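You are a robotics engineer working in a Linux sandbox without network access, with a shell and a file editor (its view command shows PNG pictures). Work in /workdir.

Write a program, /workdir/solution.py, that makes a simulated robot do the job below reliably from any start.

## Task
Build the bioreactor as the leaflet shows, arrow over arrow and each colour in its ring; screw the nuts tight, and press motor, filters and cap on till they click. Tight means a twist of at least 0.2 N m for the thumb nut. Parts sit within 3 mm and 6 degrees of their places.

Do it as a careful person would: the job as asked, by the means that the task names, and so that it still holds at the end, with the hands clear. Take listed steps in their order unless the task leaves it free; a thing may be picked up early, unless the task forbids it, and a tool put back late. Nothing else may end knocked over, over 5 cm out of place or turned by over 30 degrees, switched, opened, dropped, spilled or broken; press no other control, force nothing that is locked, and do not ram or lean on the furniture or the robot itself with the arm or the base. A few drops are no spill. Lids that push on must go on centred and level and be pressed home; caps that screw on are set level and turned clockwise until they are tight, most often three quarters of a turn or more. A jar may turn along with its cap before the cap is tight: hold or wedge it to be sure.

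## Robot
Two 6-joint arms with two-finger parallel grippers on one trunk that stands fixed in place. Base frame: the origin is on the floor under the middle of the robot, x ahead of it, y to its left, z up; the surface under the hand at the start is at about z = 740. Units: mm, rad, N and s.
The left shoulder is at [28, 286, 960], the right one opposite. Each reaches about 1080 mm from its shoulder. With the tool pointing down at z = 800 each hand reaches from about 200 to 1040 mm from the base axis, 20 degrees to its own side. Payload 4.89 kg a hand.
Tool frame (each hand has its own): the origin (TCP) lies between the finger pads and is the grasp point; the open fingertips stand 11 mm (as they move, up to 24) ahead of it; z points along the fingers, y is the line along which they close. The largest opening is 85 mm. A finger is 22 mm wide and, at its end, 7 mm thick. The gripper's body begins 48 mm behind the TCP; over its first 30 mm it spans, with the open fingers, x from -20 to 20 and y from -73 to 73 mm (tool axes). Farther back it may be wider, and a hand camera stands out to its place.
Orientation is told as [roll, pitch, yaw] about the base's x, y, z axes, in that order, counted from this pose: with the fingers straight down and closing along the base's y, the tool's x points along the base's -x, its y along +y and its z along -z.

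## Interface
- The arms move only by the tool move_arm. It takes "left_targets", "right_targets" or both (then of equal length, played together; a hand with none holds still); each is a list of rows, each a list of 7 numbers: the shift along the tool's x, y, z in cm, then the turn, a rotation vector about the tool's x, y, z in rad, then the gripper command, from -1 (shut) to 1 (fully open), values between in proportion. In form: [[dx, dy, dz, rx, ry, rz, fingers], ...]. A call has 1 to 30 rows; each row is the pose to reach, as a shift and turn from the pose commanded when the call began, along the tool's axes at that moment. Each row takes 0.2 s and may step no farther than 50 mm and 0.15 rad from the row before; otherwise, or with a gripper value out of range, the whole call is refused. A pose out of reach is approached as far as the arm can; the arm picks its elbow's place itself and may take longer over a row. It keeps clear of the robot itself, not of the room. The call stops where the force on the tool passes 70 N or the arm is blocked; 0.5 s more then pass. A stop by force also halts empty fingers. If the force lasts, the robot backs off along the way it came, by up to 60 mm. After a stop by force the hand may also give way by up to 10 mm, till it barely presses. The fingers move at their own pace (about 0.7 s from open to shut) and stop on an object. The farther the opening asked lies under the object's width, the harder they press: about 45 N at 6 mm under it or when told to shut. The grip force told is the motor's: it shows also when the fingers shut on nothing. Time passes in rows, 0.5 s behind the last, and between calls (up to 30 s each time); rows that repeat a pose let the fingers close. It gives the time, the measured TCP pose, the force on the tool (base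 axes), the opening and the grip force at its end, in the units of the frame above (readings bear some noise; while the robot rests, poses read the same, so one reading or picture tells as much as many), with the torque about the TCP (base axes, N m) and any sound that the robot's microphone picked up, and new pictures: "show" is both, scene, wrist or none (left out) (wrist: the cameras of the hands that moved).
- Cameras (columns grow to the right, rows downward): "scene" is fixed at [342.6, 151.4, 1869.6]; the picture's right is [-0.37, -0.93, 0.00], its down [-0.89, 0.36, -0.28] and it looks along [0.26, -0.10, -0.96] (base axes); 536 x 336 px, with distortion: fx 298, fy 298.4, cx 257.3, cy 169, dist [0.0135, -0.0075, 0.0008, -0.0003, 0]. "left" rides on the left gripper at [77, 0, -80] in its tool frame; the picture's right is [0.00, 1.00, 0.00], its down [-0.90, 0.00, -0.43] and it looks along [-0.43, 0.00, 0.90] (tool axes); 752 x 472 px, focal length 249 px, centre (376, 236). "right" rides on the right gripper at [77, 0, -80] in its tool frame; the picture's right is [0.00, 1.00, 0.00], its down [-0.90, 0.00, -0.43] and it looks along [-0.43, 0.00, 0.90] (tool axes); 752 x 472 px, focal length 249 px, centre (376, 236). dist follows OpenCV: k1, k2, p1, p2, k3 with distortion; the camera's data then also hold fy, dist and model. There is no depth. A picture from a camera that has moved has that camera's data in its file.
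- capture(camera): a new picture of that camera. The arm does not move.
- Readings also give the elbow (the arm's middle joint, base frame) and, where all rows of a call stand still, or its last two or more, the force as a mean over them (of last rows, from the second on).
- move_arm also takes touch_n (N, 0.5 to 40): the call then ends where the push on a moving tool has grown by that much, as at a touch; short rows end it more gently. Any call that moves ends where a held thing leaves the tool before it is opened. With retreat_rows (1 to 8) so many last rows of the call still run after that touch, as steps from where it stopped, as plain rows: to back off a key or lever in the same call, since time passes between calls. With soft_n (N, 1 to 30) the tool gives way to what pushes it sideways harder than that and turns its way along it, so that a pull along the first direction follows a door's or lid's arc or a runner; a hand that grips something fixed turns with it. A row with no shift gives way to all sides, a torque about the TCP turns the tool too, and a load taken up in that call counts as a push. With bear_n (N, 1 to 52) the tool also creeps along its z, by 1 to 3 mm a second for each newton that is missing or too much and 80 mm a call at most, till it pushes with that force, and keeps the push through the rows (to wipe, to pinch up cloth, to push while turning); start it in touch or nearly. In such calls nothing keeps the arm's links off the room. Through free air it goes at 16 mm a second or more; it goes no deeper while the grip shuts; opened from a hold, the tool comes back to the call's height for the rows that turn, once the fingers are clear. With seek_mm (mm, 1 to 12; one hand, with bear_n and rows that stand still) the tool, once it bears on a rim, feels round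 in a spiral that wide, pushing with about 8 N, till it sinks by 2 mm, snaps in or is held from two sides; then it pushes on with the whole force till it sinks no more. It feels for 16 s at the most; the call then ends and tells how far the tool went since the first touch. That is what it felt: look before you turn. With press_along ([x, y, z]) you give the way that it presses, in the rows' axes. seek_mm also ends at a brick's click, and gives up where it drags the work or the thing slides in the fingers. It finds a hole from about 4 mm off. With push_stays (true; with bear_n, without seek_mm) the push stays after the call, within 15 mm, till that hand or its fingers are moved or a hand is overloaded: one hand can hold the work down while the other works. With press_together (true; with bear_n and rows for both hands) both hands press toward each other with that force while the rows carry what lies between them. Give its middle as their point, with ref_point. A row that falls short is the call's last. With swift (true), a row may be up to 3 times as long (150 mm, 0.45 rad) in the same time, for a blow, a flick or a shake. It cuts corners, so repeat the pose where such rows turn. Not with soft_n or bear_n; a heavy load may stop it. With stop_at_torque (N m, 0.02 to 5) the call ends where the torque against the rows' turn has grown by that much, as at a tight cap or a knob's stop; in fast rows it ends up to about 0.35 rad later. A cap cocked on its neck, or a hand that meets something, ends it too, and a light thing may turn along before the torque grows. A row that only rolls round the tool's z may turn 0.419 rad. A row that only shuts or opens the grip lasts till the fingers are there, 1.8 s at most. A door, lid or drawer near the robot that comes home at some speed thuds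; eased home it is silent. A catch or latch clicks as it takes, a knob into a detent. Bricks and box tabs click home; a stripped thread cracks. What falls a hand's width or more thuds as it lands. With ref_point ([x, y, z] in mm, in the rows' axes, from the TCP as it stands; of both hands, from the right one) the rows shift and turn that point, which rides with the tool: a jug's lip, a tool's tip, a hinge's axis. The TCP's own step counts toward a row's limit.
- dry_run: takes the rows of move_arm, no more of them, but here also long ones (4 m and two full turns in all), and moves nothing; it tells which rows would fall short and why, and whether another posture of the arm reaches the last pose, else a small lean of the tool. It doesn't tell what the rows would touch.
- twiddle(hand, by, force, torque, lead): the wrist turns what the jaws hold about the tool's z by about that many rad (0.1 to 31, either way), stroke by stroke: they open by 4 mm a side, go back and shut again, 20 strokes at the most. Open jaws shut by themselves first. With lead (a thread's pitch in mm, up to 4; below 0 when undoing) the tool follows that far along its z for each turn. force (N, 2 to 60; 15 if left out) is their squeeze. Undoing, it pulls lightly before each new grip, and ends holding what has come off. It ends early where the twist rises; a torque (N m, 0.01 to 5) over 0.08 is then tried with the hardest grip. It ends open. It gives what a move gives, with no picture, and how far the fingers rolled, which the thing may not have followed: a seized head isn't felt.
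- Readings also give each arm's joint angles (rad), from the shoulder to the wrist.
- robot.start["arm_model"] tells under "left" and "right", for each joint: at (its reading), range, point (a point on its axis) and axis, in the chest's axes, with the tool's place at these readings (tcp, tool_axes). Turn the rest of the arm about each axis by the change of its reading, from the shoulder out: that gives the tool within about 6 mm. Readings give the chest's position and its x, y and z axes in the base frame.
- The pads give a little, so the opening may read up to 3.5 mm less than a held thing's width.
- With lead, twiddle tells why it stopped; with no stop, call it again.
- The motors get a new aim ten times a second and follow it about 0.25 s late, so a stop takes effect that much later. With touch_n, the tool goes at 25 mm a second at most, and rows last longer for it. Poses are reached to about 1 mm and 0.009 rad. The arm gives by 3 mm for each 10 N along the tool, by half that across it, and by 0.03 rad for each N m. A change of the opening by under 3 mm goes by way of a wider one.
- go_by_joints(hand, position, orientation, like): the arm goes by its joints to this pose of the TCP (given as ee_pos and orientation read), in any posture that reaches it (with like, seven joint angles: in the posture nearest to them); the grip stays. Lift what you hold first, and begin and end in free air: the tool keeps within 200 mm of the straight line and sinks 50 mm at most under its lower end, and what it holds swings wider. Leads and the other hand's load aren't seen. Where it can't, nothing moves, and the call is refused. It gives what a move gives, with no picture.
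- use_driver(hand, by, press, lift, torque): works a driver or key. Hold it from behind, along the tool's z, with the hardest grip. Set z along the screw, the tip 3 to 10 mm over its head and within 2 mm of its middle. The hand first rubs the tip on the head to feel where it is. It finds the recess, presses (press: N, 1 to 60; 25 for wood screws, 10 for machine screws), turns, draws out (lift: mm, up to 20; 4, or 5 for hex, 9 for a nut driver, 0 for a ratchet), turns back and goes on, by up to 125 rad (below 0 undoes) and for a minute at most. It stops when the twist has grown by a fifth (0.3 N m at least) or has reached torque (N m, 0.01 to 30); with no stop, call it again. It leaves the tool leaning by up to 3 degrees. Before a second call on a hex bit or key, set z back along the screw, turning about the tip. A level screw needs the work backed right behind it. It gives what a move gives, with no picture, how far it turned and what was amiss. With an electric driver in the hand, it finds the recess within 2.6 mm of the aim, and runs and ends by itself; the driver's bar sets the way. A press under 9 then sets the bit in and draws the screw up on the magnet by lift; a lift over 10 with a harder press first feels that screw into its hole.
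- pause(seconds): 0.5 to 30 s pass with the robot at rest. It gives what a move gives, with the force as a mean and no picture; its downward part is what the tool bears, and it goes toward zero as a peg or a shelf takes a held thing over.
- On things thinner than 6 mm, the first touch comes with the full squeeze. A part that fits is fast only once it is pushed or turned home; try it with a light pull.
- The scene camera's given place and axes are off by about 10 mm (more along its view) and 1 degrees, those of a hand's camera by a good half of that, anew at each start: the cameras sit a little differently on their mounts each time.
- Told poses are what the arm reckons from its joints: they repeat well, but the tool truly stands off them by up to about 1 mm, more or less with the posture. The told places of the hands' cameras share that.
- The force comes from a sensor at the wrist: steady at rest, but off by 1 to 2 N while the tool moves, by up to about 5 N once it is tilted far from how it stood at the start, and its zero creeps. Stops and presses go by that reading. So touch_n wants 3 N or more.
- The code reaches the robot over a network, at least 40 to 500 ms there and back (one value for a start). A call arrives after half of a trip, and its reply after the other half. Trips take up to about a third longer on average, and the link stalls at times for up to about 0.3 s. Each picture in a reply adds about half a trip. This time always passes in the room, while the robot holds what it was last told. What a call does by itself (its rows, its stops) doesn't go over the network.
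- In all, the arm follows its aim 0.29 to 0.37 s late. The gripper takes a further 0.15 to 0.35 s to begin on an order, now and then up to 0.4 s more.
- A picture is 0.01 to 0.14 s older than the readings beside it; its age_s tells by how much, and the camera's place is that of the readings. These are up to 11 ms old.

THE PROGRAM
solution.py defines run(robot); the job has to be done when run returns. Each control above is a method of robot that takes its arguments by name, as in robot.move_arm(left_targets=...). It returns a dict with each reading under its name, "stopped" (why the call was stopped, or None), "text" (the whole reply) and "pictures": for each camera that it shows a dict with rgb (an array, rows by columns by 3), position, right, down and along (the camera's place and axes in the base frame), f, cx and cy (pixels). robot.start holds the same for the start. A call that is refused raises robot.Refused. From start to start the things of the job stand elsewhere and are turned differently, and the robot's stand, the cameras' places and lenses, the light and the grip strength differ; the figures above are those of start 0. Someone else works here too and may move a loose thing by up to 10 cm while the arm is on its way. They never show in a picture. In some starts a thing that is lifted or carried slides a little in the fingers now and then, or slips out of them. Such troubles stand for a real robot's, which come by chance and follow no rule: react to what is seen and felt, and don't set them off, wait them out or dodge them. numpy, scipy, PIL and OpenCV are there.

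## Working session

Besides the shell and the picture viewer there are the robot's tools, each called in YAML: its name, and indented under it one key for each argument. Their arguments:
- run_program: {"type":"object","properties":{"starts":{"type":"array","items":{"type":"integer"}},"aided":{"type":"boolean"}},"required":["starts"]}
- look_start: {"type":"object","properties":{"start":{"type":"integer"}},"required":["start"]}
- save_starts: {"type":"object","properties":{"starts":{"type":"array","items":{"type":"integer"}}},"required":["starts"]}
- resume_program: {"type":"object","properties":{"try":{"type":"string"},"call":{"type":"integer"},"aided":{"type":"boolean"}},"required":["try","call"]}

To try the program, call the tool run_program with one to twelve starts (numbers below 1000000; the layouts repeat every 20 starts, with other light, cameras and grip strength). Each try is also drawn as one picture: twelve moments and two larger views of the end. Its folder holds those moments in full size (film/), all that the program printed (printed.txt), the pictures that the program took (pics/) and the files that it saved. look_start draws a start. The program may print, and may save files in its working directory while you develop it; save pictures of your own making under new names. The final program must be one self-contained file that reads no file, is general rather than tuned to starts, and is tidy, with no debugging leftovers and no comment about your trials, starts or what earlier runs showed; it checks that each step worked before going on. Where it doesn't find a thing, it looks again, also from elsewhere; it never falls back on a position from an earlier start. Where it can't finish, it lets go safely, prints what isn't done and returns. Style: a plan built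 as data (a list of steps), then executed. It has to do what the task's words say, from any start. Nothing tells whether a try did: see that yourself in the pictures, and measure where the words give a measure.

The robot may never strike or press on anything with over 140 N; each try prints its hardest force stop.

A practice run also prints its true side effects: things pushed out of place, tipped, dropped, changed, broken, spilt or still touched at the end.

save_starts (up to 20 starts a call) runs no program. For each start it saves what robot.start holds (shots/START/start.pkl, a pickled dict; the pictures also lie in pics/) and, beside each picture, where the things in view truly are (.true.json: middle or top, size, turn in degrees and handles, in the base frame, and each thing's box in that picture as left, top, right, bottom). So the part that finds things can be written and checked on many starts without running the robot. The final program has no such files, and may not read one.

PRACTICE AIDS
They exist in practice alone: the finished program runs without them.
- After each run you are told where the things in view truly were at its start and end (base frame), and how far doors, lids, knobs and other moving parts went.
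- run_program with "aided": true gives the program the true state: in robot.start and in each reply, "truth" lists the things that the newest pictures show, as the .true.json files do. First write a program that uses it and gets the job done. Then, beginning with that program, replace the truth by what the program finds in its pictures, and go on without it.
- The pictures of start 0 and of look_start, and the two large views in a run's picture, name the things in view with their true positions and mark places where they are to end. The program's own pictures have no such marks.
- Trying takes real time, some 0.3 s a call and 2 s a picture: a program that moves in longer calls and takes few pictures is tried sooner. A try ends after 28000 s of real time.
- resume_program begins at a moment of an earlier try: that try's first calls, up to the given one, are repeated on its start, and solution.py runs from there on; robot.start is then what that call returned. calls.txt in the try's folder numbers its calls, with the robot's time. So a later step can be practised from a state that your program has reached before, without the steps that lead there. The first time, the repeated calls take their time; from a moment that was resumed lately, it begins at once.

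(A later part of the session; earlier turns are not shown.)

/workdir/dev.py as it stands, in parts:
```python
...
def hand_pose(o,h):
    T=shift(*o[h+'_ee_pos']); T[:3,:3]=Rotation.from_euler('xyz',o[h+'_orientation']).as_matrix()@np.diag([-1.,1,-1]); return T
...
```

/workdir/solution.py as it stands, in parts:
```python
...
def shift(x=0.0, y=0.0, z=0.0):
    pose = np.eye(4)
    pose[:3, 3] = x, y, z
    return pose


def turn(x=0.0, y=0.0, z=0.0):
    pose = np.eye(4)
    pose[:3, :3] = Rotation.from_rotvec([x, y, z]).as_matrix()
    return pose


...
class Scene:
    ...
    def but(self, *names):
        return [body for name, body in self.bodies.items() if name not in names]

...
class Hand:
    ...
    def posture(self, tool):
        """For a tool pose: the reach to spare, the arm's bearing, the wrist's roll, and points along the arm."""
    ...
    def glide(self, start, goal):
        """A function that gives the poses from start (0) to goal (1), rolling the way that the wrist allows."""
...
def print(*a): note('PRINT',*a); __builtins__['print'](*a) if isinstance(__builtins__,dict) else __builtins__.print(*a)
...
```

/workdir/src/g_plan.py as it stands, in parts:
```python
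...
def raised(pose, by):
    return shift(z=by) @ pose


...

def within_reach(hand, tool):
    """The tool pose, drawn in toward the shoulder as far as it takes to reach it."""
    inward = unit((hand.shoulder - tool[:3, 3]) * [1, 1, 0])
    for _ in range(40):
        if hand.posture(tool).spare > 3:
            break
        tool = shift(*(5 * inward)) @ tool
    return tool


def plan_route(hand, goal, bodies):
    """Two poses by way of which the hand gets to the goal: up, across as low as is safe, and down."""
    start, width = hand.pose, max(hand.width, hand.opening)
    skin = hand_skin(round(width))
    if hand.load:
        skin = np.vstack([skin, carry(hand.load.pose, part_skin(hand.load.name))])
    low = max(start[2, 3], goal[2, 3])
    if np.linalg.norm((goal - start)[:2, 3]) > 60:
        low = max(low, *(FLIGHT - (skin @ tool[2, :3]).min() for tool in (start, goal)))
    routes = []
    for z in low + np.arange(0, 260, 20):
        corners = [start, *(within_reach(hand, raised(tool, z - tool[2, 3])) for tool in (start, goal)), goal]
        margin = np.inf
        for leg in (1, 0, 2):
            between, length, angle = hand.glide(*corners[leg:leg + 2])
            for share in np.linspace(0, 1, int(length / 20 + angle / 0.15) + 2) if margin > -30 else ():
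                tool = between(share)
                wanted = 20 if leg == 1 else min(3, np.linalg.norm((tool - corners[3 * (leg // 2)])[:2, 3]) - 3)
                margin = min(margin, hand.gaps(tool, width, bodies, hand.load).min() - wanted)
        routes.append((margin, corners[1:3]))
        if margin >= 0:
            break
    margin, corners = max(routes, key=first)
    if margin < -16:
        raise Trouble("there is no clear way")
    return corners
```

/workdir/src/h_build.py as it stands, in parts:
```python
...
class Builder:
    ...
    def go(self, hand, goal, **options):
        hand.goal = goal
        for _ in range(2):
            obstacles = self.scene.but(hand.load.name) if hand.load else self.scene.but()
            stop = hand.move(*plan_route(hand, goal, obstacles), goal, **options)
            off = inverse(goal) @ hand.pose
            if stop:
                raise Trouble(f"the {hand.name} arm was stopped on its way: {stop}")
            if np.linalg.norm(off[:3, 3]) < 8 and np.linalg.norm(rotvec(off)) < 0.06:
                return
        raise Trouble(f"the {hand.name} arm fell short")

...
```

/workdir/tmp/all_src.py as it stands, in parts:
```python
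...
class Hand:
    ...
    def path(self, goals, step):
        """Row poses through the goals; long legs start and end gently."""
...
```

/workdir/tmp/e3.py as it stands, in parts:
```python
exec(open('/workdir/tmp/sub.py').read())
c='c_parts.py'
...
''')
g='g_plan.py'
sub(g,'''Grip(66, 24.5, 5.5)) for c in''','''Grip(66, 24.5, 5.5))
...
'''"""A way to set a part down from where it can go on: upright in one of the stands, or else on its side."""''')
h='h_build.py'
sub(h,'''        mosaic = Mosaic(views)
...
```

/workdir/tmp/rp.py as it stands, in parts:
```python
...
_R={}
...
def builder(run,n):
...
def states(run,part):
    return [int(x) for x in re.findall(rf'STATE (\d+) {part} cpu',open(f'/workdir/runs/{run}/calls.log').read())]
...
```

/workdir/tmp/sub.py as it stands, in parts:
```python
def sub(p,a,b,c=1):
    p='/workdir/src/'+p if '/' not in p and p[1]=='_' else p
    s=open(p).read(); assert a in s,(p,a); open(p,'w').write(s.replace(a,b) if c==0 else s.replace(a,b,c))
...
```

```bash
cd /workdir && grep -B12 -A4 "While letting" runs/024_start7/calls.log | cut -c1-330; grep LAID -A1 runs/024_*/calls.log | cut -c1-120
```

```text
#22 l touch_n=5 n=30 [6.21,0.04,5.56,0,0,0,-1.0] -> t=91.0 p=[855.3,-242.5,966.2] o=[-0.007,-0.84,-1.309] F=[1.0,-1.8,0.2] T=[0.06,0.05,-0.05] w=15.7 g=37.4 STOP=stopped in row 7 (left hand): the force on the tool changed by as much as was asked
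   >>   lowered [-0.38  1.04 80.18] [-0.005  0.002 -0.   ]
#23 l  n=2 [-0.24,0.01,-0.33,0,0,0,-1.0] -> t=93.3 p=[856.0,-242.1,970.6] o=[-0.007,-0.831,-1.309] F=[0.7,-1.6,-1.9] T=[0.03,0.02,-0.03] w=15.7 g=38.1
#24 l touch_n=5 n=1 [0.14,-0.07,0.03,0,0,0,-1.0] -> t=95.2 p=[855.1,-241.3,968.5] o=[0.0,-0.838,-1.314] F=[0.6,-1.2,-1.8] T=[0.0,0.01,-0.02] w=15.7 g=37.6
#25 l touch_n=5 n=1 [0.09,0,0.12,0,0,0,-1.0] -> t=96.2 p=[854.5,-241.9,967.3] o=[0.0,-0.838,-1.314] F=[0.7,-1.3,-1.4] T=[0.05,0.04,-0.04] w=15.7 g=37.4
#26 l touch_n=5 n=30 [6.11,0.07,5.75,0,0,0,-1.0] -> t=98.1 p=[855.4,-241.4,966.3] o=[-0.005,-0.833,-1.309] F=[0.4,-1.7,-0.1] T=[0.03,0.03,0.0] w=15.7 g=37.7 STOP=stopped in row 6 (left hand): the force on the tool changed by as much as was asked
   >>   lowered [-0.28  2.14 80.28] [0.002 0.003 0.001]
#27 l  n=1 [-1.11,-0.01,-1.01,0,0,0,-1.0] -> t=99.1 p=[855.5,-241.4,980.8] o=[-0.005,-0.833,-1.311] F=[0.7,-1.5,-1.5] T=[0.07,0.02,-0.05] w=15.7 g=37.7
#28 l  n=30 [-1.83,-18.49,-4.1,0.32,0.92,1.91,-1.0] -> t=101.8 p=[834.0,-232.0,1038.0] o=[-0.003,-0.777,-1.394] F=[0.7,-1.5,-1.0] T=[0.15,0.06,-0.06] w=15.7 g=37.3 ['left hand out of reach, approached as far as the arm can: row 7 (row 7: joint 3 at its end (1 is at the shoulder); short by 8.0 mm and 0.122 rad)']
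#29 l show=wrist n=6 [-9.9,0,18.13,0,0,0,-1.0] -> t=102.8 p=[833.6,-234.3,1036.6] o=[-0.002,-0.777,-1.394] F=[0.7,-1.8,-1.6] T=[0.11,0.05,-0.04] w=15.7 g=37.8 ['left hand out of reach, approached as far as the arm can: row 1 (row 1: joint 3 at its end (1 is at the shoulder); short by 42.0 mm and 0.0 rad)']
#30 l  n=30 [12.92,-16.5,14.25,0.25,0.92,1.82,-1.0] -> t=104.5 p=[823.9,-232.0,1035.9] o=[0.004,-0.744,-1.442] F=[0.8,-1.7,-1.1] T=[0.15,0.06,-0.06] w=15.7 g=37.5 ['left hand out of reach, approached as far as the arm can: row 3 (row 3: joint 3 at its end (1 is at the shoulder); short by 5.0 mm and 0.07 rad)']
#31 l show=wrist n=2 [-1.38,0,2.52,0,0,0,-1.0] -> t=105.5 p=[823.3,-233.9,1034.9] o=[0.003,-0.743,-1.443] F=[0.9,-2.0,-1.2] T=[0.17,0.08,-0.06] w=15.7 g=38.2 ['left hand out of reach, approached as far as the arm can: row 1 (row 1: joint 3 at its end (1 is at the shoulder); short by 17.0 mm and 0.0 rad)']
   >> PRINT While letting go: the left arm fell short
#32 l touch_n=5 n=30 [8.1,-0.03,8.82,0,0,0,-1.0] -> t=110.3 p=[823.3,-234.3,967.1] o=[0.005,-0.746,-1.444] F=[0.9,-2.5,0.7] T=[0.18,0.05,-0.04] w=15.7 g=37.9 STOP=stopped in row 20 (left hand): the force on the tool changed by as much as was asked
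#33 l  n=1 [0,0,0,0,0,0,-0.49] -> t=111.7 p=[823.3,-234.3,967.1] o=[0.003,-0.746,-1.444] F=[1.0,-1.9,-0.6] T=[0.16,0.09,-0.07] w=21.6 g=0.1
#34 l show=wrist n=6 [-3.46,-0.32,-4.29,0,0,0,-0.49] -> t=113.7 p=[820.0,-230.8,1021.6] o=[0.004,-0.743,-1.443] F=[1.2,-1.7,-1.2] T=[0.07,0.09,-0.1] w=21.6 g=0.0
   >> LAID [[  -0.003   -0.001    1.   ]
runs/024_start11/calls.log:   >> LAID [[  0.94   -0.      0.342]
runs/024_start11/calls.log- [451.355 342.443 730.535]]
--
runs/024_start3/calls.log:   >> LAID [[   0.49    -0.859    0.148]
runs/024_start3/calls.log- [ 553.869 -467.347  736.62 ]]
--
runs/024_start50/calls.log:   >> LAID [[   0.907   -0.02     0.421]
runs/024_start50/calls.log- [ 533.987 -310.148  729.49 ]]
--
runs/024_start50/calls.log:   >> LAID [[  -0.479   -0.867    0.141]
runs/024_start50/calls.log- [ 612.92  -447.547  740.115]]
--
runs/024_start7/calls.log:   >> LAID [[  -0.003   -0.001    1.   ]
runs/024_start7/calls.log- [ 859.691 -256.158  867.183]]
--
runs/024_start7/calls.log:   >> LAID [[   0.454   -0.777    0.437]
runs/024_start7/calls.log- [ 733.836 -442.241  727.259]]
```

```bash
cd /workdir && grep -c "out of reach" runs/01[89]*/calls.log runs/023*/calls.log | grep -v ":0"; grep -h "out of reach" runs/01[89]*/calls.log runs/023*/calls.log | sed 's/ \[.*-> t=/ t=/; s/F=.*\[.\(left\|right\) hand/ /' | cut -c1-250 | head -30; grep -l "fell short" runs/*/printed.txt
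```

```text
runs/017_start39/printed.txt
runs/024_start7/printed.txt
```

```bash
cd /workdir && cat > tmp/e1.py <<'E'
exec(open('/workdir/tmp/sub.py').read())
sub('g_plan.py','''def within_reach(hand, tool):
    """The tool pose, drawn in toward the shoulder as far as it takes to reach it."""''','''def within_reach(hand, tool, reserve=3):
    """The tool pose, drawn in toward the shoulder as far as it takes to reach it with some mm in reserve."""''')
sub('g_plan.py','''        if hand.posture(tool).spare > 3:
''','''        if hand.posture(tool).spare > reserve:
''')
sub('g_plan.py','def plan_route(hand, goal, bodies):','def plan_route(hand, goal, bodies, reserve=3):')
sub('g_plan.py','(within_reach(hand, raised(tool, z - tool[2, 3])) for','(within_reach(hand, raised(tool, z - tool[2, 3]), reserve) for')
sub('h_build.py','''        for _ in range(2):
            obstacles =''','''        for reserve in (3, 40, 80):
            obstacles =''')
sub('h_build.py','plan_route(hand, goal, obstacles), goal','plan_route(hand, goal, obstacles, reserve), goal')
E
python3 tmp/e1.py && python3 final.py && cat > tmp/t1.py <<'E'
exec(open('/workdir/tmp/rp.py').read())
run='024_start7'
n=states(run,'oxygen probe')[0]
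B,rb=builder(run,n)
R=_R[run]; h=B.hands[1]; h.reply={**R[29][3],'pictures':{}}; h.opening=0
a=h.pose
k=R[28][2]['left_targets'][-1]; p27=hand_pose(R[27][3],'left')
top=p27@shift(*(10*np.array(k[:3])))@turn(*k[3:6]); k=R[29][2]['left_targets'][-1]
goal=top@shift(*(10*np.array(k[:3])))@turn(*k[3:6]); print(goal)
for res in (3,40,80):
    c=plan_route(h,goal,B.scene.but('oxygen probe'),res)
    b=h.glide(*c)[0]; print(res,c[0][:3,3],c[1][:3,3],[round(h.posture(b(s)).spare) for s in np.linspace(0,1,12)])
E
python3 tmp/t1.py; diff tmp/final_020.py solution.py
```

```text
unused def run
1829 lines; longest 120 0 over 120
[[   0.88    0.      0.48  672.18]
 [   0.     -1.      0.   -270.76]
 [   0.48   -0.     -0.88  815.97]
 [   0.      0.      0.      1.  ]]
3 [ 829.78 -231.07 1036.6 ] [ 672.18 -270.76 1036.6 ] [4, -21, -46, -68, -84, -92, -92, -83, -65, -40, -8, 28]
40 [ 799.24 -205.24 1036.6 ] [ 652.28 -248.31 1036.6 ] [43, 17, -10, -33, -50, -59, -60, -51, -34, -10, 21, 42]
80 [ 768.7  -179.41 1036.6 ] [ 539.52 -121.09 1036.6 ] [82, 66, 50, 37, 31, 33, 43, 63, 91, 87, 72, 57]
1069a1070,1078
> def lowest(body):
>     return carry(body.pose, part_skin(body.name))[:, 2].min()
> 
> 
> def levelled(pose):
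>     """The pose, spun about its z so that its y lies level."""
>     return pose @ turn(z=np.arctan2(pose[2, 1], pose[2, 0]))
> 
> 
1089c1098
<     own = body.at(np.eye(4))
---
>     own, across = body.at(np.eye(4)), unit(grasp[:3, 1] * [1, 1, 0])
1093c1102
<     flank, bulge = (np.min([own.gap(line + [0, side * (grip.width / 2 + out), 0]) for side in (1, -1)], 0) < 0.3
---
>     flank, bulge = (np.min([own.gap(line + side * (grip.width / 2 + out) * across) for side in (1, -1)], 0) < 0.3
1144,1145c1153
<             level = body.pose @ turn(z=np.arctan2(body.pose[2, 1], body.pose[2, 0]))
<             for start in (level @ spin for spin in SPINS[::2]):
---
>             for start in (levelled(body.pose) @ spin for spin in SPINS[::2]):
1194a1203,1214
> def endwise_ways(hands, body, step, places, bodies):
>     """Ways to take a short part that lies hemmed in by its two ends, as if it were a block, and lay it in the open."""
>     r, _, length = body.high
>     relay = step._replace(action="relay", entry=10, grip=Grip(length / 2, length, min(r / 2, 6), flats=2))
>     block = Body(body.name, [Box(None, -length / 2, length / 2, -r, r, length / 2 - r, length / 2 + r)],
>                  levelled(body.pose) @ shift(z=length / 2) @ turn(y=np.pi / 2) @ shift(z=-length / 2))
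>     for place, yaw in product(places if length + PICK_MARGIN < OPEN and r < 30 else (), (0, np.pi / 2)):
>         way = plan_transfer(hands, block, place @ turn(z=yaw) @ shift(z=r - length / 2), relay, bodies)
>         if way:
>             yield relay, way._replace(grasp=inverse(body.pose) @ way.pick)
> 
> 
1210c1230
<     side = raised(side, -carry(side, part_skin(body.name))[:, 2].min())
---
>     side = raised(side, -lowest(body.at(side)))
1215a1236,1237
>     for found in endwise_ways(hands, body, step, places, bodies):
>         return found
1219,1220c1241,1256
< def within_reach(hand, tool):
<     """The tool pose, drawn in toward the shoulder as far as it takes to reach it."""
---
> def plan_laying(hand, places, bodies):
>     """A pose in one of the places in which a hand can lay what it holds on the table, as flat as may be."""
>     ways = []
>     for place, spin, pitch in product(places, SPINS[::3], (-1, -0.5, 0, 0.5, 1)):
>         body = hand.load.at(spin @ tool_pose((0, 0, 0), pitch=pitch) @ hand.load.pose)
>         pose = shift(*(place[:3, 3] - [*body.middle[:2], lowest(body)])) @ body.pose
>         cost = stance_cost(hand, pose @ inverse(hand.load.pose), hand.width + RELEASE_MARGIN, 25, bodies)
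>         ways.append((cost + 60 * abs(pose[2, 2]), pose))
>     cost, pose = min(ways, key=first)
>     if not np.isfinite(cost) or lean(pose) < 0.7:
>         raise Trouble(f"there is no room to lay the {hand.load.name} down")
>     return pose
> 
> 
> def within_reach(hand, tool, reserve=3):
>     """The tool pose, drawn in toward the shoulder as far as it takes to reach it with some mm in reserve."""
1223c1259
<         if hand.posture(tool).spare > 3:
---
>         if hand.posture(tool).spare > reserve:
1229c1265
< def plan_route(hand, goal, bodies):
---
> def plan_route(hand, goal, bodies, reserve=3):
1240c1276
<         corners = [start, *(within_reach(hand, raised(tool, z - tool[2, 3])) for tool in (start, goal)), goal]
---
>         corners = [start, *(within_reach(hand, raised(tool, z - tool[2, 3]), reserve) for tool in (start, goal)), goal]
1276a1313,1316
> # Where the tip of a slender part is tried about its aim, the nearest first; it strays most along the fingers' flats.
> DABS = sorted(((2 * i + j, 1.7 * j, 0) for i in range(-5, 6) for j in range(-2, 3)),
>               key=lambda dab: np.hypot(dab[0], 1.6 * dab[1]))[:29]
> 
1300c1340
<         for _ in range(2):
---
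>         for reserve in (3, 40, 80):
1302c1342
<             stop = hand.move(*plan_route(hand, goal, obstacles), goal, **options)
---
>             stop = hand.move(*plan_route(hand, goal, obstacles, reserve), goal, **options)
1515,1516c1555,1559
<     def lower(self, hand, tool, entry, beyond=5):
<         """Lowers the tool until it touches, setting it right just before the entry. Gives its height over the seat."""
---
>     def lower(self, hand, tool, entry, beyond=5, aside=(0, 0, 0)):
>         """Lowers the tool until it touches, setting it right just before the entry. Gives its height over the seat.
> 
>         A shift aside fades out between the entry and the seat.
>         """
1523c1566,1567
<             if hand.move(*[raised(tool, z) for z in leg], step=6, touch_n=5):
---
>             poses = [shift(*np.multiply(aside, ramp(z, 0, entry))) @ raised(tool, z) for z in leg]
>             if hand.move(*poses, step=6, touch_n=5):
1526a1571,1584
>     def thread(self, hand, tool, entry, beyond=5):
>         """Lowers a slender part into its hole. Gives its height over the seat.
> 
>         Dragged over the rim it would swing in the fingers, so where it lands there it is lifted and tried aside.
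>         """
>         for aside in carry(turn(z=np.arctan2(-tool[0, 1], tool[1, 1])), DABS):
>             if aside.any():
>                 clear = max(hand.pose[2, 3] - tool[2, 3], entry) + 4
>                 hand.move(raised(hand.pose, 4), shift(*aside) @ raised(tool, clear), step=4)
>             left = self.lower(hand, tool, entry, beyond, aside)
>             if left < entry - 8:
>                 break
>         return left
> 
1536c1594
<             left = self.lower(hand, tool, step.entry)
---
>             left = (self.thread if step.part in RACKED else self.lower)(hand, tool, step.entry)
1564,1566c1622,1623
<         """Sets the held part down in a pose on the table or in the rack."""
<         body = hand.load.at(pose)
<         lift = lift_height(body)
---
>         """Sets the held part down in a pose on the table or in the rack; lays it in the open if it misses its hole."""
>         scene, name, lift = self.scene, hand.load.name, lift_height(hand.load.at(pose))
1571,1573c1628,1633
<         if self.lower(hand, tool, lift - 15, beyond=15) > 20 and body.name in RACKED:
<             hand.press(8, seek_mm=4)
<         self.scene[body.name].pose = hand.pose @ hand.load.pose
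---
>         if name not in RACKED or lean(pose) > 0.1:
>             self.lower(hand, tool, lift - 15, beyond=15)
>         elif self.thread(hand, tool, lift - 15, beyond=15) > lift - 23:
>             hand.move(raised(hand.pose, 15))
>             self.put_down(hand, grip, plan_laying(hand, scene.open_places(name), scene.but(name)))
>         scene[name].pose = hand.pose @ hand.load.pose
1731,1732c1791
<                 height = carry(hand.pose @ hand.load.pose, part_skin(hand.load.name))[:, 2].min() - TABLE
<                 hand.load = None
---
>                 height, hand.load = lowest(hand.load.at(hand.pose @ hand.load.pose)) - TABLE, None
```

```bash
cd /workdir && python3 final.py && cp solution.py tmp/final_025.py && cp -r src tmp/src_025
```

```text
unused def run
1829 lines; longest 120 0 over 120
```

run_program:
  starts: [43,44,51,53,54,55,56,57,58,59,67,70]

```text
start 43: the program ran to its end; ended at 1419 s after 481 calls; force stops 0; side effects: none; picture: runs/025_start43/film.png
truly, at the start (base frame, mm): bioreactor stand middle [834.0, -17.0, 809.0], turned -84.0 degrees; base bottle middle [626.0, -390.0, 776.0], turned -178.0 degrees; antifoam bottle middle [728.0, -459.0, 776.0], turned -177.0 degrees; glucose bottle middle [798.0, -507.0, 776.0], turned 144.0 degrees; culture vessel middle [661.0, 302.0, 785.0], turned 1.0 degrees; vessel gasket middle [643.0, 119.0, 746.0], turned 3.0 degrees; head plate middle [833.0, 288.0, 753.0], turned -87.0 degrees; acidity probe middle [818.0, -274.0, 827.0], turned -87.0 degrees; oxygen probe middle [821.0, -324.0, 827.0], turned -87.0 degrees; temperature probe middle [823.0, -374.0, 827.0], turned -87.0 degrees; gas sparger middle [826.0, -424.0, 820.0], turned -87.0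 degrees; sampling pipe middle [874.0, -421.0, 826.0], turned -87.0 degrees; exhaust condenser middle [871.0, -366.0, 869.0], turned -87.0 degrees; stirrer shaft middle [1038.0, -376.0, 804.0], turned 111.0 degrees; thumb nut middle [640.0, -117.0, 748.0], turned 176.0 degrees; thumb nut middle [683.0, -45.0, 748.0], turned -168.0 degrees
truly, at the end (base frame, mm): bioreactor stand middle [834.0, -17.0, 809.0], turned -84.0 degrees; base bottle middle [795.0, -117.0, 800.0], turned -132.0 degrees; antifoam bottle middle [842.0, -112.0, 800.0], turned -160.0 degrees; glucose bottle middle [890.0, -107.0, 800.0], turned -129.0 degrees; culture vessel middle [829.0, 13.0, 809.0], turned -12.0 degrees; head plate middle [829.0, 12.0, 870.0], turned -84.0 degrees; acidity probe middle [795.0, 27.0, 848.0], turned -113.0 degrees; oxygen probe middle [798.0, -10.0, 848.0], turned -4.0 degrees; temperature probe middle [834.0, -26.0, 848.0], turned -34.0 degrees; gas sparger middle [825.0, 50.0, 841.0], turned 6.0 degrees; sampling pipe middle [864.0, -3.0, 847.0], turned -154.0 degrees; exhaust condenser middle [860.0, 34.0, 890.0], turned -43.0 degrees; stirrer shaft middle [829.0, 13.0, 849.0], turned 135.0 degrees; thumb nut middle [781.0, 67.0, 873.0], turned 158.0 degrees; thumb nut middle [794.0, -51.0, 872.0], turned 136.0 degrees; thumb nut middle [900.0, 20.0, 873.0], turned -18.0 degrees
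The bioreactor is built.

start 44: the program ran to its end; ended at 1344 s after 423 calls; force stops 0; side effects: none; picture: runs/025_start44/film.png
truly, at the start (base frame, mm): bioreactor stand middle [787.0, 3.0, 809.0], turned -8.0 degrees; base bottle middle [612.0, -100.0, 776.0], turned 175.0 degrees; antifoam bottle middle [629.0, -239.0, 776.0], turned 152.0 degrees; glucose bottle middle [957.0, -350.0, 776.0], turned 140.0 degrees; culture vessel middle [580.0, 548.0, 785.0], turned -159.0 degrees; vessel gasket middle [598.0, 307.0, 746.0], turned -101.0 degrees; head plate middle [792.0, 421.0, 753.0], turned 3.0 degrees; acidity probe middle [791.0, -155.0, 827.0], turned -90.0 degrees; oxygen probe middle [791.0, -205.0, 827.0], turned -90.0 degrees; temperature probe middle [791.0, -255.0, 827.0], turned -90.0 degrees; gas sparger middle [791.0, -305.0, 820.0], turned -90.0 degrees; sampling pipe middle [839.0, -305.0, 826.0], turned -90.0 degrees; exhaust condenser middle [839.0, -250.0, 869.0], turned -90.0 degrees; stirrer shaft middle [696.0, -152.0, 765.0], turned 92.0 degrees; thumb nut middle [533.0, 43.0, 748.0], turned -106.0 degrees; thumb nut middle [618.0, 55.0, 748.0], turned -70.0 degrees
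truly, at the end (base frame, mm): bioreactor stand middle [787.0, 3.0, 809.0], turned -8.0 degrees; base bottle middle [875.0, -60.0, 800.0], turned -163.0 degrees; antifoam bottle middle [882.0, -12.0, 800.0], turned 178.0 degrees; glucose bottle middle [888.0, 35.0, 800.0], turned -178.0 degrees; culture vessel middle [757.0, 6.0, 809.0], turned 153.0 degrees; head plate middle [758.0, 5.0, 870.0], turned -8.0 degrees; acidity probe middle [734.0, -24.0, 848.0], turned -49.0 degrees; oxygen probe middle [772.0, -29.0, 848.0], turned -109.0 degrees; temperature probe middle [795.0, 0.0, 848.0], turned -139.0 degrees; gas sparger middle [720.0, 11.0, 841.0], turned -99.0 degrees; sampling pipe middle [782.0, 35.0, 847.0], turned -78.0 degrees; exhaust condenser middle [743.0, 41.0, 890.0], turned 22.0 degrees; stirrer shaft middle [758.0, 6.0, 849.0], turned -106.0 degrees; thumb nut middle [810.0, -44.0, 872.0], turned 133.0 degrees; thumb nut middle [693.0, -27.0, 873.0], turned -140.0 degrees; thumb nut middle [767.0, 76.0, 873.0], turned -151.0 degrees
motor: the motor slipped
The bioreactor is built.

start 51: the program ran to its end; ended at 1269 s after 428 calls; force stops 0; side effects: none; picture: runs/025_start51/film.png
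truly, at the start (base frame, mm): bioreactor stand middle [675.0, 16.0, 809.0], turned -91.0 degrees; base bottle middle [508.0, -196.0, 776.0], turned 42.0 degrees; antifoam bottle middle [447.0, 53.0, 776.0], turned 136.0 degrees; glucose bottle middle [494.0, -407.0, 776.0], turned -40.0 degrees; culture vessel middle [469.0, 493.0, 785.0], turned -92.0 degrees; vessel gasket middle [660.0, 253.0, 746.0], turned 67.0 degrees; head plate middle [640.0, 456.0, 753.0], turned 4.0 degrees; acidity probe middle [665.0, -232.0, 827.0], turned -85.0 degrees; oxygen probe middle [669.0, -282.0, 827.0], turned -85.0 degrees; temperature probe middle [673.0, -331.0, 827.0], turned -85.0 degrees; gas sparger middle [677.0, -381.0, 820.0], turned -85.0 degrees; sampling pipe middle [725.0, -377.0, 826.0], turned -85.0 degrees; exhaust condenser middle [720.0, -322.0, 869.0], turned -85.0 degrees; stirrer shaft middle [670.0, -180.0, 813.0], turned 114.0 degrees; thumb nut middle [454.0, 242.0, 748.0], turned -58.0 degrees; thumb nut middle [494.0, -44.0, 748.0], turned 7.0 degrees
truly, at the end (base frame, mm): bioreactor stand middle [675.0, 16.0, 809.0], turned -91.0 degrees; base bottle middle [624.0, -80.0, 800.0], turned 61.0 degrees; antifoam bottle middle [672.0, -80.0, 800.0], turned 135.0 degrees; glucose bottle middle [721.0, -80.0, 800.0], turned -11.0 degrees; culture vessel middle [674.0, 47.0, 809.0], turned -121.0 degrees; vessel gasket middle [673.0, 48.0, 852.0], turned 46.0 degrees; head plate middle [674.0, 46.0, 870.0], turned -91.0 degrees; acidity probe middle [642.0, 65.0, 848.0], turned -121.0 degrees; oxygen probe middle [641.0, 27.0, 848.0], turned -11.0 degrees; temperature probe middle [674.0, 7.0, 848.0], turned -41.0 degrees; exhaust condenser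 middle [707.0, 65.0, 890.0], turned -51.0 degrees; stirrer shaft middle [675.0, 45.0, 849.0], turned 49.0 degrees; thumb nut middle [632.0, -12.0, 872.0], turned 138.0 degrees; thumb nut middle [633.0, 106.0, 873.0], turned -33.0 degrees; thumb nut middle [746.0, 45.0, 873.0], turned -10.0 degrees; stirrer motor middle [675.0, 45.0, 929.0], turned -89.0 degrees
The bioreactor is built.

start 53: the program ran to its end; ended at 1265 s after 396 calls; force stops 0; side effects: none; picture: runs/025_start53/film.png
truly, at the start (base frame, mm): bioreactor stand middle [762.0, -135.0, 809.0], turned -90.0 degrees; base bottle middle [561.0, -544.0, 776.0], turned -85.0 degrees; antifoam bottle middle [591.0, -156.0, 776.0], turned 157.0 degrees; glucose bottle middle [633.0, -562.0, 776.0], turned -17.0 degrees; culture vessel middle [581.0, 312.0, 785.0], turned 153.0 degrees; vessel gasket middle [603.0, 73.0, 746.0], turned -92.0 degrees; head plate middle [786.0, 199.0, 753.0], turned 180.0 degrees; acidity probe middle [760.0, -381.0, 827.0], turned -88.0 degrees; oxygen probe middle [762.0, -431.0, 827.0], turned -88.0 degrees; temperature probe middle [763.0, -481.0, 827.0], turned -88.0 degrees; gas sparger middle [765.0, -531.0, 820.0], turned -88.0 degrees; sampling pipe middle [813.0, -529.0, 826.0], turned -88.0 degrees; exhaust condenser middle [811.0, -474.0, 869.0], turned -88.0 degrees; stirrer shaft middle [627.0, -274.0, 804.0], turned -140.0 degrees; thumb nut middle [872.0, 41.0, 748.0], turned -48.0 degrees; thumb nut middle [719.0, 37.0, 748.0], turned 5.0 degrees
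truly, at the end (base frame, mm): bioreactor stand middle [762.0, -135.0, 809.0], turned -90.0 degrees; base bottle middle [711.0, -231.0, 800.0], turned -25.0 degrees; antifoam bottle middle [759.0, -231.0, 800.0], turned 147.0 degrees; glucose bottle middle [808.0, -230.0, 800.0], turned 13.0 degrees; culture vessel middle [760.0, -105.0, 809.0], turned 122.0 degrees; vessel gasket middle [761.0, -106.0, 852.0], turned -112.0 degrees; head plate middle [760.0, -106.0, 870.0], turned -90.0 degrees; acidity probe middle [727.0, -86.0, 848.0], turned -111.0 degrees; oxygen probe middle [727.0, -124.0, 848.0], turned -11.0 degrees; temperature probe middle [760.0, -143.0, 848.0], turned -40.0 degrees; gas sparger middle [761.0, -67.0, 841.0], turned 0.0 degrees; sampling pipe middle [793.0, -125.0, 847.0], turned -61.0 degrees; exhaust condenser middle [793.0, -87.0, 890.0], turned -40.0 degrees; stirrer shaft middle [760.0, -105.0, 849.0], turned -130.0 degrees; thumb nut middle [719.0, -164.0, 872.0], turned 148.0 degrees; thumb nut middle [719.0, -46.0, 873.0], turned -69.0 degrees
The bioreactor is built.

start 54: the program ran to its end; ended at 1097 s after 387 calls; force stops 0; side effects: none; picture: runs/025_start54/film.png
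truly, at the start (base frame, mm): bioreactor stand middle [712.0, 34.0, 809.0], turned 86.0 degrees; base bottle middle [547.0, -162.0, 776.0], turned 59.0 degrees; antifoam bottle middle [500.0, 54.0, 776.0], turned -173.0 degrees; glucose bottle middle [567.0, -298.0, 776.0], turned -74.0 degrees; culture vessel middle [579.0, 464.0, 785.0], turned -78.0 degrees; vessel gasket middle [567.0, 273.0, 746.0], turned 117.0 degrees; head plate middle [756.0, 350.0, 753.0], turned -90.0 degrees; acidity probe middle [733.0, -153.0, 827.0], turned -86.0 degrees; oxygen probe middle [737.0, -203.0, 827.0], turned -86.0 degrees; temperature probe middle [740.0, -253.0, 827.0], turned -86.0 degrees; gas sparger middle [743.0, -303.0, 820.0], turned -86.0 degrees; sampling pipe middle [791.0, -300.0, 826.0], turned -86.0 degrees; exhaust condenser middle [787.0, -245.0, 869.0], turned -86.0 degrees; stirrer shaft middle [509.0, -337.0, 804.0], turned -85.0 degrees; thumb nut middle [685.0, 199.0, 748.0], turned -119.0 degrees; thumb nut middle [452.0, -35.0, 748.0], turned 112.0 degrees
truly, at the end (base frame, mm): bioreactor stand middle [712.0, 34.0, 809.0], turned 86.0 degrees; base bottle middle [768.0, 127.0, 800.0], turned 124.0 degrees; antifoam bottle middle [721.0, 131.0, 800.0], turned -157.0 degrees; glucose bottle middle [673.0, 134.0, 800.0], turned -68.0 degrees; culture vessel middle [711.0, 4.0, 809.0], turned -123.0 degrees; head plate middle [712.0, 5.0, 870.0], turned 86.0 degrees; acidity probe middle [743.0, -16.0, 848.0], turned -135.0 degrees; oxygen probe middle [746.0, 22.0, 848.0], turned -14.0 degrees; temperature probe middle [714.0, 43.0, 848.0], turned -45.0 degrees; gas sparger middle [709.0, -33.0, 841.0], turned -4.0 degrees; sampling pipe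 middle [680.0, 26.0, 847.0], turned -64.0 degrees; exhaust condenser middle [677.0, -12.0, 890.0], turned -63.0 degrees; stirrer shaft middle [712.0, 5.0, 849.0], turned -48.0 degrees; thumb nut middle [640.0, 9.0, 873.0], turned -40.0 degrees; thumb nut middle [749.0, -57.0, 873.0], turned 79.0 degrees; thumb nut middle [757.0, 60.0, 872.0], turned 152.0 degrees
The bioreactor is built.

start 55: the program ran to its end; ended at 1258 s after 409 calls; force stops 0; side effects: none; picture: runs/025_start55/film.png
truly, at the start (base frame, mm): bioreactor stand middle [598.0, 22.0, 809.0], turned -88.0 degrees; base bottle middle [434.0, -183.0, 776.0], turned -175.0 degrees; antifoam bottle middle [810.0, -226.0, 776.0], turned -128.0 degrees; glucose bottle middle [386.0, -80.0, 776.0], turned -130.0 degrees; culture vessel middle [429.0, 383.0, 785.0], turned 162.0 degrees; vessel gasket middle [418.0, 227.0, 746.0], turned 88.0 degrees; head plate middle [634.0, 343.0, 753.0], turned -18.0 degrees; acidity probe middle [621.0, -175.0, 827.0], turned -94.0 degrees; oxygen probe middle [617.0, -225.0, 827.0], turned -94.0 degrees; temperature probe middle [613.0, -275.0, 827.0], turned -94.0 degrees; gas sparger middle [609.0, -324.0, 820.0], turned -94.0 degrees; sampling pipe middle [657.0, -328.0, 826.0], turned -94.0 degrees; exhaust condenser middle [661.0, -273.0, 869.0], turned -94.0 degrees; stirrer shaft middle [792.0, -376.0, 804.0], turned -147.0 degrees; thumb nut middle [468.0, -95.0, 748.0], turned 144.0 degrees; thumb nut middle [407.0, 68.0, 748.0], turned 178.0 degrees
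truly, at the end (base frame, mm): bioreactor stand middle [598.0, 22.0, 809.0], turned -88.0 degrees; base bottle middle [551.0, -76.0, 800.0], turned -153.0 degrees; antifoam bottle middle [599.0, -75.0, 800.0], turned -126.0 degrees; glucose bottle middle [647.0, -73.0, 800.0], turned -148.0 degrees; culture vessel middle [596.0, 51.0, 809.0], turned 164.0 degrees; head plate middle [595.0, 51.0, 870.0], turned -88.0 degrees; acidity probe middle [562.0, 69.0, 848.0], turned -137.0 degrees; oxygen probe middle [563.0, 31.0, 848.0], turned -9.0 degrees; temperature probe middle [596.0, 12.0, 848.0], turned -38.0 degrees; exhaust condenser middle [627.0, 71.0, 890.0], turned -68.0 degrees; stirrer shaft middle [595.0, 51.0, 849.0], turned -102.0 degrees; thumb nut middle [667.0, 54.0, 873.0], turned 129.0 degrees; thumb nut middle [552.0, 109.0, 873.0], turned 150.0 degrees; thumb nut middle [555.0, -9.0, 872.0], turned 134.0 degrees; stirrer motor middle [595.0, 51.0, 929.0], turned 166.0 degrees; inlet filter middle [594.0, 88.0, 904.0], turned -99.0 degrees
stirrer: the stirrer slipped
While letting go: the stirrer slipped
The bioreactor is built.

start 56: the program ran to its end; ended at 1369 s after 463 calls; force stops 0; side effects: none; picture: runs/025_start56/film.png
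truly, at the start (base frame, mm): bioreactor stand middle [823.0, -52.0, 809.0], turned -86.0 degrees; base bottle middle [662.0, -114.0, 776.0], turned 145.0 degrees; antifoam bottle middle [667.0, -246.0, 776.0], turned -100.0 degrees; glucose bottle middle [656.0, -187.0, 776.0], turned 147.0 degrees; culture vessel middle [655.0, 375.0, 785.0], turned -91.0 degrees; vessel gasket middle [644.0, 195.0, 746.0], turned -98.0 degrees; head plate middle [840.0, 263.0, 753.0], turned 164.0 degrees; acidity probe middle [844.0, -255.0, 827.0], turned -97.0 degrees; oxygen probe middle [838.0, -304.0, 827.0], turned -97.0 degrees; temperature probe middle [833.0, -354.0, 827.0], turned -97.0 degrees; gas sparger middle [827.0, -404.0, 820.0], turned -97.0 degrees; sampling pipe middle [875.0, -409.0, 826.0], turned -97.0 degrees; exhaust condenser middle [881.0, -354.0, 869.0], turned -97.0 degrees; stirrer shaft middle [753.0, -499.0, 804.0], turned -163.0 degrees; thumb nut middle [686.0, -39.0, 748.0], turned -113.0 degrees; thumb nut middle [952.0, 67.0, 748.0], turned 88.0 degrees
truly, at the end (base frame, mm): bioreactor stand middle [823.0, -52.0, 809.0], turned -86.0 degrees; base bottle middle [780.0, -152.0, 800.0], turned 160.0 degrees; antifoam bottle middle [829.0, -148.0, 800.0], turned -65.0 degrees; glucose bottle middle [876.0, -144.0, 800.0], turned 142.0 degrees; culture vessel middle [820.0, -22.0, 809.0], turned -106.0 degrees; vessel gasket middle [820.0, -23.0, 852.0], turned -124.0 degrees; head plate middle [819.0, -23.0, 870.0], turned -86.0 degrees; acidity probe middle [785.0, -6.0, 848.0], turned -126.0 degrees; oxygen probe middle [788.0, -44.0, 848.0], turned -6.0 degrees; temperature probe middle [822.0, -61.0, 848.0], turned -36.0 degrees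; gas sparger middle [817.0, 15.0, 841.0], turned 4.0 degrees; sampling pipe middle [853.0, -39.0, 847.0], turned -166.0 degrees; exhaust condenser middle [851.0, -2.0, 890.0], turned -56.0 degrees; stirrer shaft middle [820.0, -23.0, 849.0], turned -118.0 degrees; thumb nut middle [782.0, -84.0, 872.0], turned 123.0 degrees; thumb nut middle [773.0, 33.0, 873.0], turned 106.0 degrees
The bioreactor is built.

start 57: the program ran to its end; ended at 2290 s after 794 calls; force stops 0; side effects: none; picture: runs/025_start57/film.png
truly, at the start (base frame, mm): bioreactor stand middle [797.0, -57.0, 809.0], turned -100.0 degrees; base bottle middle [553.0, -184.0, 776.0], turned 56.0 degrees; antifoam bottle middle [644.0, -149.0, 776.0], turned -76.0 degrees; glucose bottle middle [542.0, -518.0, 776.0], turned 144.0 degrees; culture vessel middle [609.0, 367.0, 785.0], turned 23.0 degrees; vessel gasket middle [585.0, 125.0, 746.0], turned -88.0 degrees; head plate middle [809.0, 238.0, 753.0], turned -85.0 degrees; acidity probe middle [791.0, -305.0, 827.0], turned -90.0 degrees; oxygen probe middle [791.0, -355.0, 827.0], turned -90.0 degrees; temperature probe middle [791.0, -405.0, 827.0], turned -90.0 degrees; gas sparger middle [791.0, -455.0, 820.0], turned -90.0 degrees; sampling pipe middle [839.0, -455.0, 826.0], turned -90.0 degrees; exhaust condenser middle [839.0, -400.0, 869.0], turned -90.0 degrees; stirrer shaft middle [564.0, -399.0, 804.0], turned 166.0 degrees; thumb nut middle [572.0, -45.0, 748.0], turned 77.0 degrees; thumb nut middle [620.0, -46.0, 748.0], turned 160.0 degrees
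truly, at the end (base frame, mm): bioreactor stand middle [797.0, -57.0, 809.0], turned -100.0 degrees; base bottle middle [731.0, -143.0, 800.0], turned 68.0 degrees; antifoam bottle middle [780.0, -151.0, 800.0], turned -101.0 degrees; glucose bottle middle [827.0, -159.0, 800.0], turned 161.0 degrees; culture vessel middle [801.0, -27.0, 809.0], turned -7.0 degrees; head plate middle [801.0, -28.0, 870.0], turned -100.0 degrees; acidity probe middle [771.0, -4.0, 848.0], turned -129.0 degrees; oxygen probe middle [765.0, -41.0, 848.0], turned 93.0 degrees; temperature probe middle [794.0, -66.0, 848.0], turned -50.0 degrees; gas sparger middle [807.0, 10.0, 841.0], turned -10.0 degrees; sampling pipe middle [830.0, -52.0, 847.0], turned -70.0 degrees; exhaust condenser middle [836.0, -15.0, 890.0], turned -60.0 degrees; stirrer shaft middle [801.0, -28.0, 849.0], turned -162.0 degrees; thumb nut middle [871.0, -39.0, 873.0], turned 36.0 degrees; thumb nut middle [750.0, -78.0, 872.0], turned 48.0 degrees; thumb nut middle [769.0, 38.0, 873.0], turned 158.0 degrees
green bottle: the green bottle slipped
green bottle: the fingers missed the green bottle
oxygen probe: the oxygen probe slipped
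oxygen probe: the fingers missed the oxygen probe
oxygen probe: the oxygen probe is nowhere to be seen
oxygen probe: the oxygen probe had to be set down first
The bioreactor is built.

start 58: the program ran to its end; ended at 1108 s after 390 calls; force stops 0; side effects: none; picture: runs/025_start58/film.png
truly, at the start (base frame, mm): bioreactor stand middle [670.0, -5.0, 809.0], turned -91.0 degrees; base bottle middle [513.0, -196.0, 776.0], turned 85.0 degrees; antifoam bottle middle [868.0, -212.0, 776.0], turned -33.0 degrees; glucose bottle middle [697.0, -497.0, 776.0], turned 129.0 degrees; culture vessel middle [500.0, 453.0, 785.0], turned -65.0 degrees; vessel gasket middle [467.0, 219.0, 746.0], turned -99.0 degrees; head plate middle [690.0, 306.0, 753.0], turned 3.0 degrees; acidity probe middle [681.0, -214.0, 827.0], turned -87.0 degrees; oxygen probe middle [684.0, -264.0, 827.0], turned -87.0 degrees; temperature probe middle [686.0, -313.0, 827.0], turned -87.0 degrees; gas sparger middle [688.0, -363.0, 820.0], turned -87.0 degrees; sampling pipe middle [736.0, -361.0, 826.0], turned -87.0 degrees; exhaust condenser middle [734.0, -306.0, 869.0], turned -87.0 degrees; stirrer shaft middle [444.0, -172.0, 804.0], turned -111.0 degrees; thumb nut middle [430.0, 80.0, 748.0], turned 157.0 degrees; thumb nut middle [516.0, -45.0, 748.0], turned 159.0 degrees
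truly, at the end (base frame, mm): bioreactor stand middle [670.0, -5.0, 809.0], turned -91.0 degrees; base bottle middle [618.0, -100.0, 800.0], turned 104.0 degrees; antifoam bottle middle [667.0, -101.0, 800.0], turned -44.0 degrees; glucose bottle middle [715.0, -102.0, 800.0], turned 159.0 degrees; culture vessel middle [669.0, 24.0, 809.0], turned -108.0 degrees; head plate middle [669.0, 24.0, 870.0], turned -91.0 degrees; acidity probe middle [636.0, 43.0, 848.0], turned -121.0 degrees; oxygen probe middle [636.0, 6.0, 848.0], turned -11.0 degrees; temperature probe middle [668.0, -14.0, 848.0], turned -42.0 degrees; sampling pipe middle [701.0, 5.0, 847.0], turned -61.0 degrees; exhaust condenser middle [702.0, 43.0, 890.0], turned -61.0 degrees; stirrer shaft middle [669.0, 25.0, 849.0], turned -101.0 degrees; thumb nut middle [626.0, -33.0, 872.0], turned 4.0 degrees; thumb nut middle [628.0, 85.0, 873.0], turned 90.0 degrees; thumb nut middle [741.0, 24.0, 873.0], turned -53.0 degrees; stirrer motor middle [669.0, 25.0, 929.0], turned -62.0 degrees
The bioreactor is built.

start 59: the program ran to its end; ended at 1136 s after 391 calls; force stops 0; side effects: none; picture: runs/025_start59/film.png
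truly, at the start (base frame, mm): bioreactor stand middle [701.0, 43.0, 809.0], turned 93.0 degrees; base bottle middle [487.0, -146.0, 776.0], turned -178.0 degrees; antifoam bottle middle [571.0, -233.0, 776.0], turned -179.0 degrees; glucose bottle middle [664.0, -385.0, 776.0], turned -119.0 degrees; culture vessel middle [553.0, 462.0, 785.0], turned -150.0 degrees; vessel gasket middle [554.0, 278.0, 746.0], turned -81.0 degrees; head plate middle [758.0, 366.0, 753.0], turned -176.0 degrees; acidity probe middle [821.0, -193.0, 827.0], turned -56.0 degrees; oxygen probe middle [849.0, -234.0, 827.0], turned -56.0 degrees; temperature probe middle [877.0, -276.0, 827.0], turned -56.0 degrees; gas sparger middle [905.0, -317.0, 820.0], turned -56.0 degrees; sampling pipe middle [944.0, -290.0, 826.0], turned -56.0 degrees; exhaust condenser middle [914.0, -245.0, 869.0], turned -56.0 degrees; stirrer shaft middle [586.0, -464.0, 804.0], turned 48.0 degrees; thumb nut middle [517.0, 68.0, 748.0], turned -135.0 degrees; thumb nut middle [556.0, -128.0, 748.0], turned 15.0 degrees
truly, at the end (base frame, mm): bioreactor stand middle [702.0, 43.0, 809.0], turned 93.0 degrees; base bottle middle [747.0, 142.0, 800.0], turned -105.0 degrees; antifoam bottle middle [699.0, 139.0, 800.0], turned -157.0 degrees; glucose bottle middle [651.0, 137.0, 800.0], turned -96.0 degrees; culture vessel middle [704.0, 12.0, 809.0], turned 162.0 degrees; head plate middle [705.0, 14.0, 870.0], turned 93.0 degrees; acidity probe middle [738.0, -4.0, 848.0], turned -88.0 degrees; oxygen probe middle [737.0, 34.0, 848.0], turned -8.0 degrees; temperature probe middle [703.0, 51.0, 848.0], turned -40.0 degrees; gas sparger middle [706.0, -25.0, 841.0], turned 2.0 degrees; sampling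 pipe middle [671.0, 31.0, 847.0], turned -68.0 degrees; exhaust condenser middle [672.0, -7.0, 890.0], turned -28.0 degrees; stirrer shaft middle [704.0, 14.0, 849.0], turned 92.0 degrees; thumb nut middle [743.0, 74.0, 872.0], turned 101.0 degrees; thumb nut middle [749.0, -44.0, 873.0], turned 3.0 degrees; thumb nut middle [633.0, 9.0, 873.0], turned 98.0 degrees
The bioreactor is built.

start 67: the program ran to its end; ended at 1176 s after 395 calls; force stops 0; side effects: none; picture: runs/025_start67/film.png
truly, at the start (base frame, mm): bioreactor stand middle [723.0, 20.0, 809.0], turned -87.0 degrees; base bottle middle [579.0, -341.0, 776.0], turned 170.0 degrees; antifoam bottle middle [596.0, -481.0, 776.0], turned 164.0 degrees; glucose bottle middle [517.0, -297.0, 776.0], turned -1.0 degrees; culture vessel middle [544.0, 463.0, 785.0], turned -92.0 degrees; vessel gasket middle [540.0, 278.0, 746.0], turned -163.0 degrees; head plate middle [754.0, 304.0, 753.0], turned 73.0 degrees; acidity probe middle [833.0, -220.0, 827.0], turned -76.0 degrees; oxygen probe middle [845.0, -269.0, 827.0], turned -76.0 degrees; temperature probe middle [858.0, -317.0, 827.0], turned -75.0 degrees; gas sparger middle [870.0, -365.0, 820.0], turned -75.0 degrees; sampling pipe middle [917.0, -353.0, 826.0], turned -75.0 degrees; exhaust condenser middle [903.0, -300.0, 869.0], turned -75.0 degrees; stirrer shaft middle [873.0, -79.0, 804.0], turned -39.0 degrees; thumb nut middle [533.0, -186.0, 748.0], turned -156.0 degrees; thumb nut middle [523.0, 103.0, 748.0], turned -16.0 degrees
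truly, at the end (base frame, mm): bioreactor stand middle [723.0, 19.0, 809.0], turned -87.0 degrees; base bottle middle [678.0, -79.0, 800.0], turned -144.0 degrees; antifoam bottle middle [726.0, -77.0, 800.0], turned -174.0 degrees; glucose bottle middle [775.0, -75.0, 800.0], turned 13.0 degrees; culture vessel middle [720.0, 49.0, 809.0], turned -129.0 degrees; head plate middle [720.0, 49.0, 870.0], turned -87.0 degrees; acidity probe middle [686.0, 66.0, 848.0], turned -107.0 degrees; oxygen probe middle [688.0, 28.0, 848.0], turned -7.0 degrees; temperature probe middle [722.0, 10.0, 848.0], turned -37.0 degrees; sampling pipe middle [754.0, 31.0, 847.0], turned -55.0 degrees; exhaust condenser middle [752.0, 69.0, 890.0], turned -37.0 degrees; stirrer shaft middle [720.0, 49.0, 849.0], turned -24.0 degrees; thumb nut middle [791.0, 53.0, 873.0], turned -178.0 degrees; thumb nut middle [681.0, -12.0, 872.0], turned -170.0 degrees; thumb nut middle [675.0, 106.0, 873.0], turned 69.0 degrees; stirrer motor middle [720.0, 49.0, 929.0], turned 50.0 degrees
The bioreactor is built.

start 70: the program ran to its end; ended at 1178 s after 388 calls; force stops 0; side effects: none; picture: runs/025_start70/film.png
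truly, at the start (base frame, mm): bioreactor stand middle [814.0, 20.0, 809.0], turned 90.0 degrees; base bottle middle [855.0, -240.0, 776.0], turned 87.0 degrees; antifoam bottle middle [589.0, -416.0, 776.0], turned -14.0 degrees; glucose bottle middle [638.0, -555.0, 776.0], turned -42.0 degrees; culture vessel middle [632.0, 262.0, 785.0], turned -111.0 degrees; vessel gasket middle [632.0, -33.0, 746.0], turned 172.0 degrees; head plate middle [827.0, 283.0, 753.0], turned -177.0 degrees; acidity probe middle [829.0, -315.0, 827.0], turned -89.0 degrees; oxygen probe middle [830.0, -365.0, 827.0], turned -89.0 degrees; temperature probe middle [831.0, -415.0, 827.0], turned -88.0 degrees; gas sparger middle [833.0, -465.0, 820.0], turned -88.0 degrees; sampling pipe middle [881.0, -463.0, 826.0], turned -88.0 degrees; exhaust condenser middle [879.0, -408.0, 869.0], turned -88.0 degrees; stirrer shaft middle [946.0, -223.0, 804.0], turned -19.0 degrees; thumb nut middle [610.0, -218.0, 748.0], turned -71.0 degrees; thumb nut middle [673.0, -275.0, 748.0], turned -32.0 degrees
truly, at the end (base frame, mm): bioreactor stand middle [814.0, 20.0, 809.0], turned 90.0 degrees; base bottle middle [865.0, 117.0, 800.0], turned -162.0 degrees; antifoam bottle middle [816.0, 117.0, 800.0], turned 27.0 degrees; glucose bottle middle [768.0, 116.0, 800.0], turned -1.0 degrees; culture vessel middle [815.0, -10.0, 809.0], turned -82.0 degrees; head plate middle [816.0, -9.0, 870.0], turned 90.0 degrees; acidity probe middle [849.0, -29.0, 848.0], turned -118.0 degrees; oxygen probe middle [849.0, 10.0, 848.0], turned 0.0 degrees; temperature probe middle [816.0, 29.0, 848.0], turned -40.0 degrees; gas sparger middle [816.0, -48.0, 841.0], turned 1.0 degrees; sampling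 pipe middle [783.0, 10.0, 847.0], turned -60.0 degrees; exhaust condenser middle [783.0, -28.0, 890.0], turned -58.0 degrees; stirrer shaft middle [816.0, -10.0, 849.0], turned -9.0 degrees; thumb nut middle [857.0, 49.0, 872.0], turned 147.0 degrees; thumb nut middle [744.0, -10.0, 873.0], turned -67.0 degrees; thumb nut middle [858.0, -69.0, 873.0], turned -140.0 degrees
The bioreactor is built.
```

```bash
cd /workdir && python3 - <<'E'
import glob,cv2,numpy as np,json,os
ims=[];sc=[]
for d in sorted(glob.glob('runs/025_start*')):
    f=sorted(glob.glob(d+'/pics/*.png'))[-1]
    im=cv2.imread(f); c=im[40:340,206:546]; c=cv2.resize(c,None,fx=1.4,fy=1.4,interpolation=cv2.INTER_CUBIC)
    cv2.putText(c,d[-2:],(5,25),0,0.9,(0,255,255),2); ims.append(c)
    print(d,os.path.basename(f),sorted(os.listdir(d+'/film'))[-3:])
cv2.imwrite('tmp/a.png',np.vstack([np.hstack(ims[i:i+4]) for i in (0,4,8)]))
E
```

```text
runs/025_start43 537_left.png ['09_1068s.png', '10_1250s.png', '11_1419s.png']
runs/025_start44 477_right.png ['09_1003s.png', '10_1176s.png', '11_1344s.png']
runs/025_start51 481_right.png ['09_924s.png', '10_1087s.png', '11_1269s.png']
runs/025_start53 450_right.png ['09_921s.png', '10_1080s.png', '11_1265s.png']
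runs/025_start54 440_right.png ['09_830s.png', '10_972s.png', '11_1097s.png']
runs/025_start55 464_right.png ['09_949s.png', '10_1113s.png', '11_1258s.png']
runs/025_start56 520_right.png ['09_1015s.png', '10_1192s.png', '11_1369s.png']
runs/025_start57 860_right.png ['09_1554s.png', '10_1917s.png', '11_2290s.png']
runs/025_start58 442_right.png ['09_851s.png', '10_952s.png', '11_1108s.png']
runs/025_start59 443_right.png ['09_907s.png', '10_1006s.png', '11_1136s.png']
runs/025_start67 447_left.png ['09_896s.png', '10_1055s.png', '11_1176s.png']
runs/025_start70 440_right.png ['09_943s.png', '10_1046s.png', '11_1178s.png']
```

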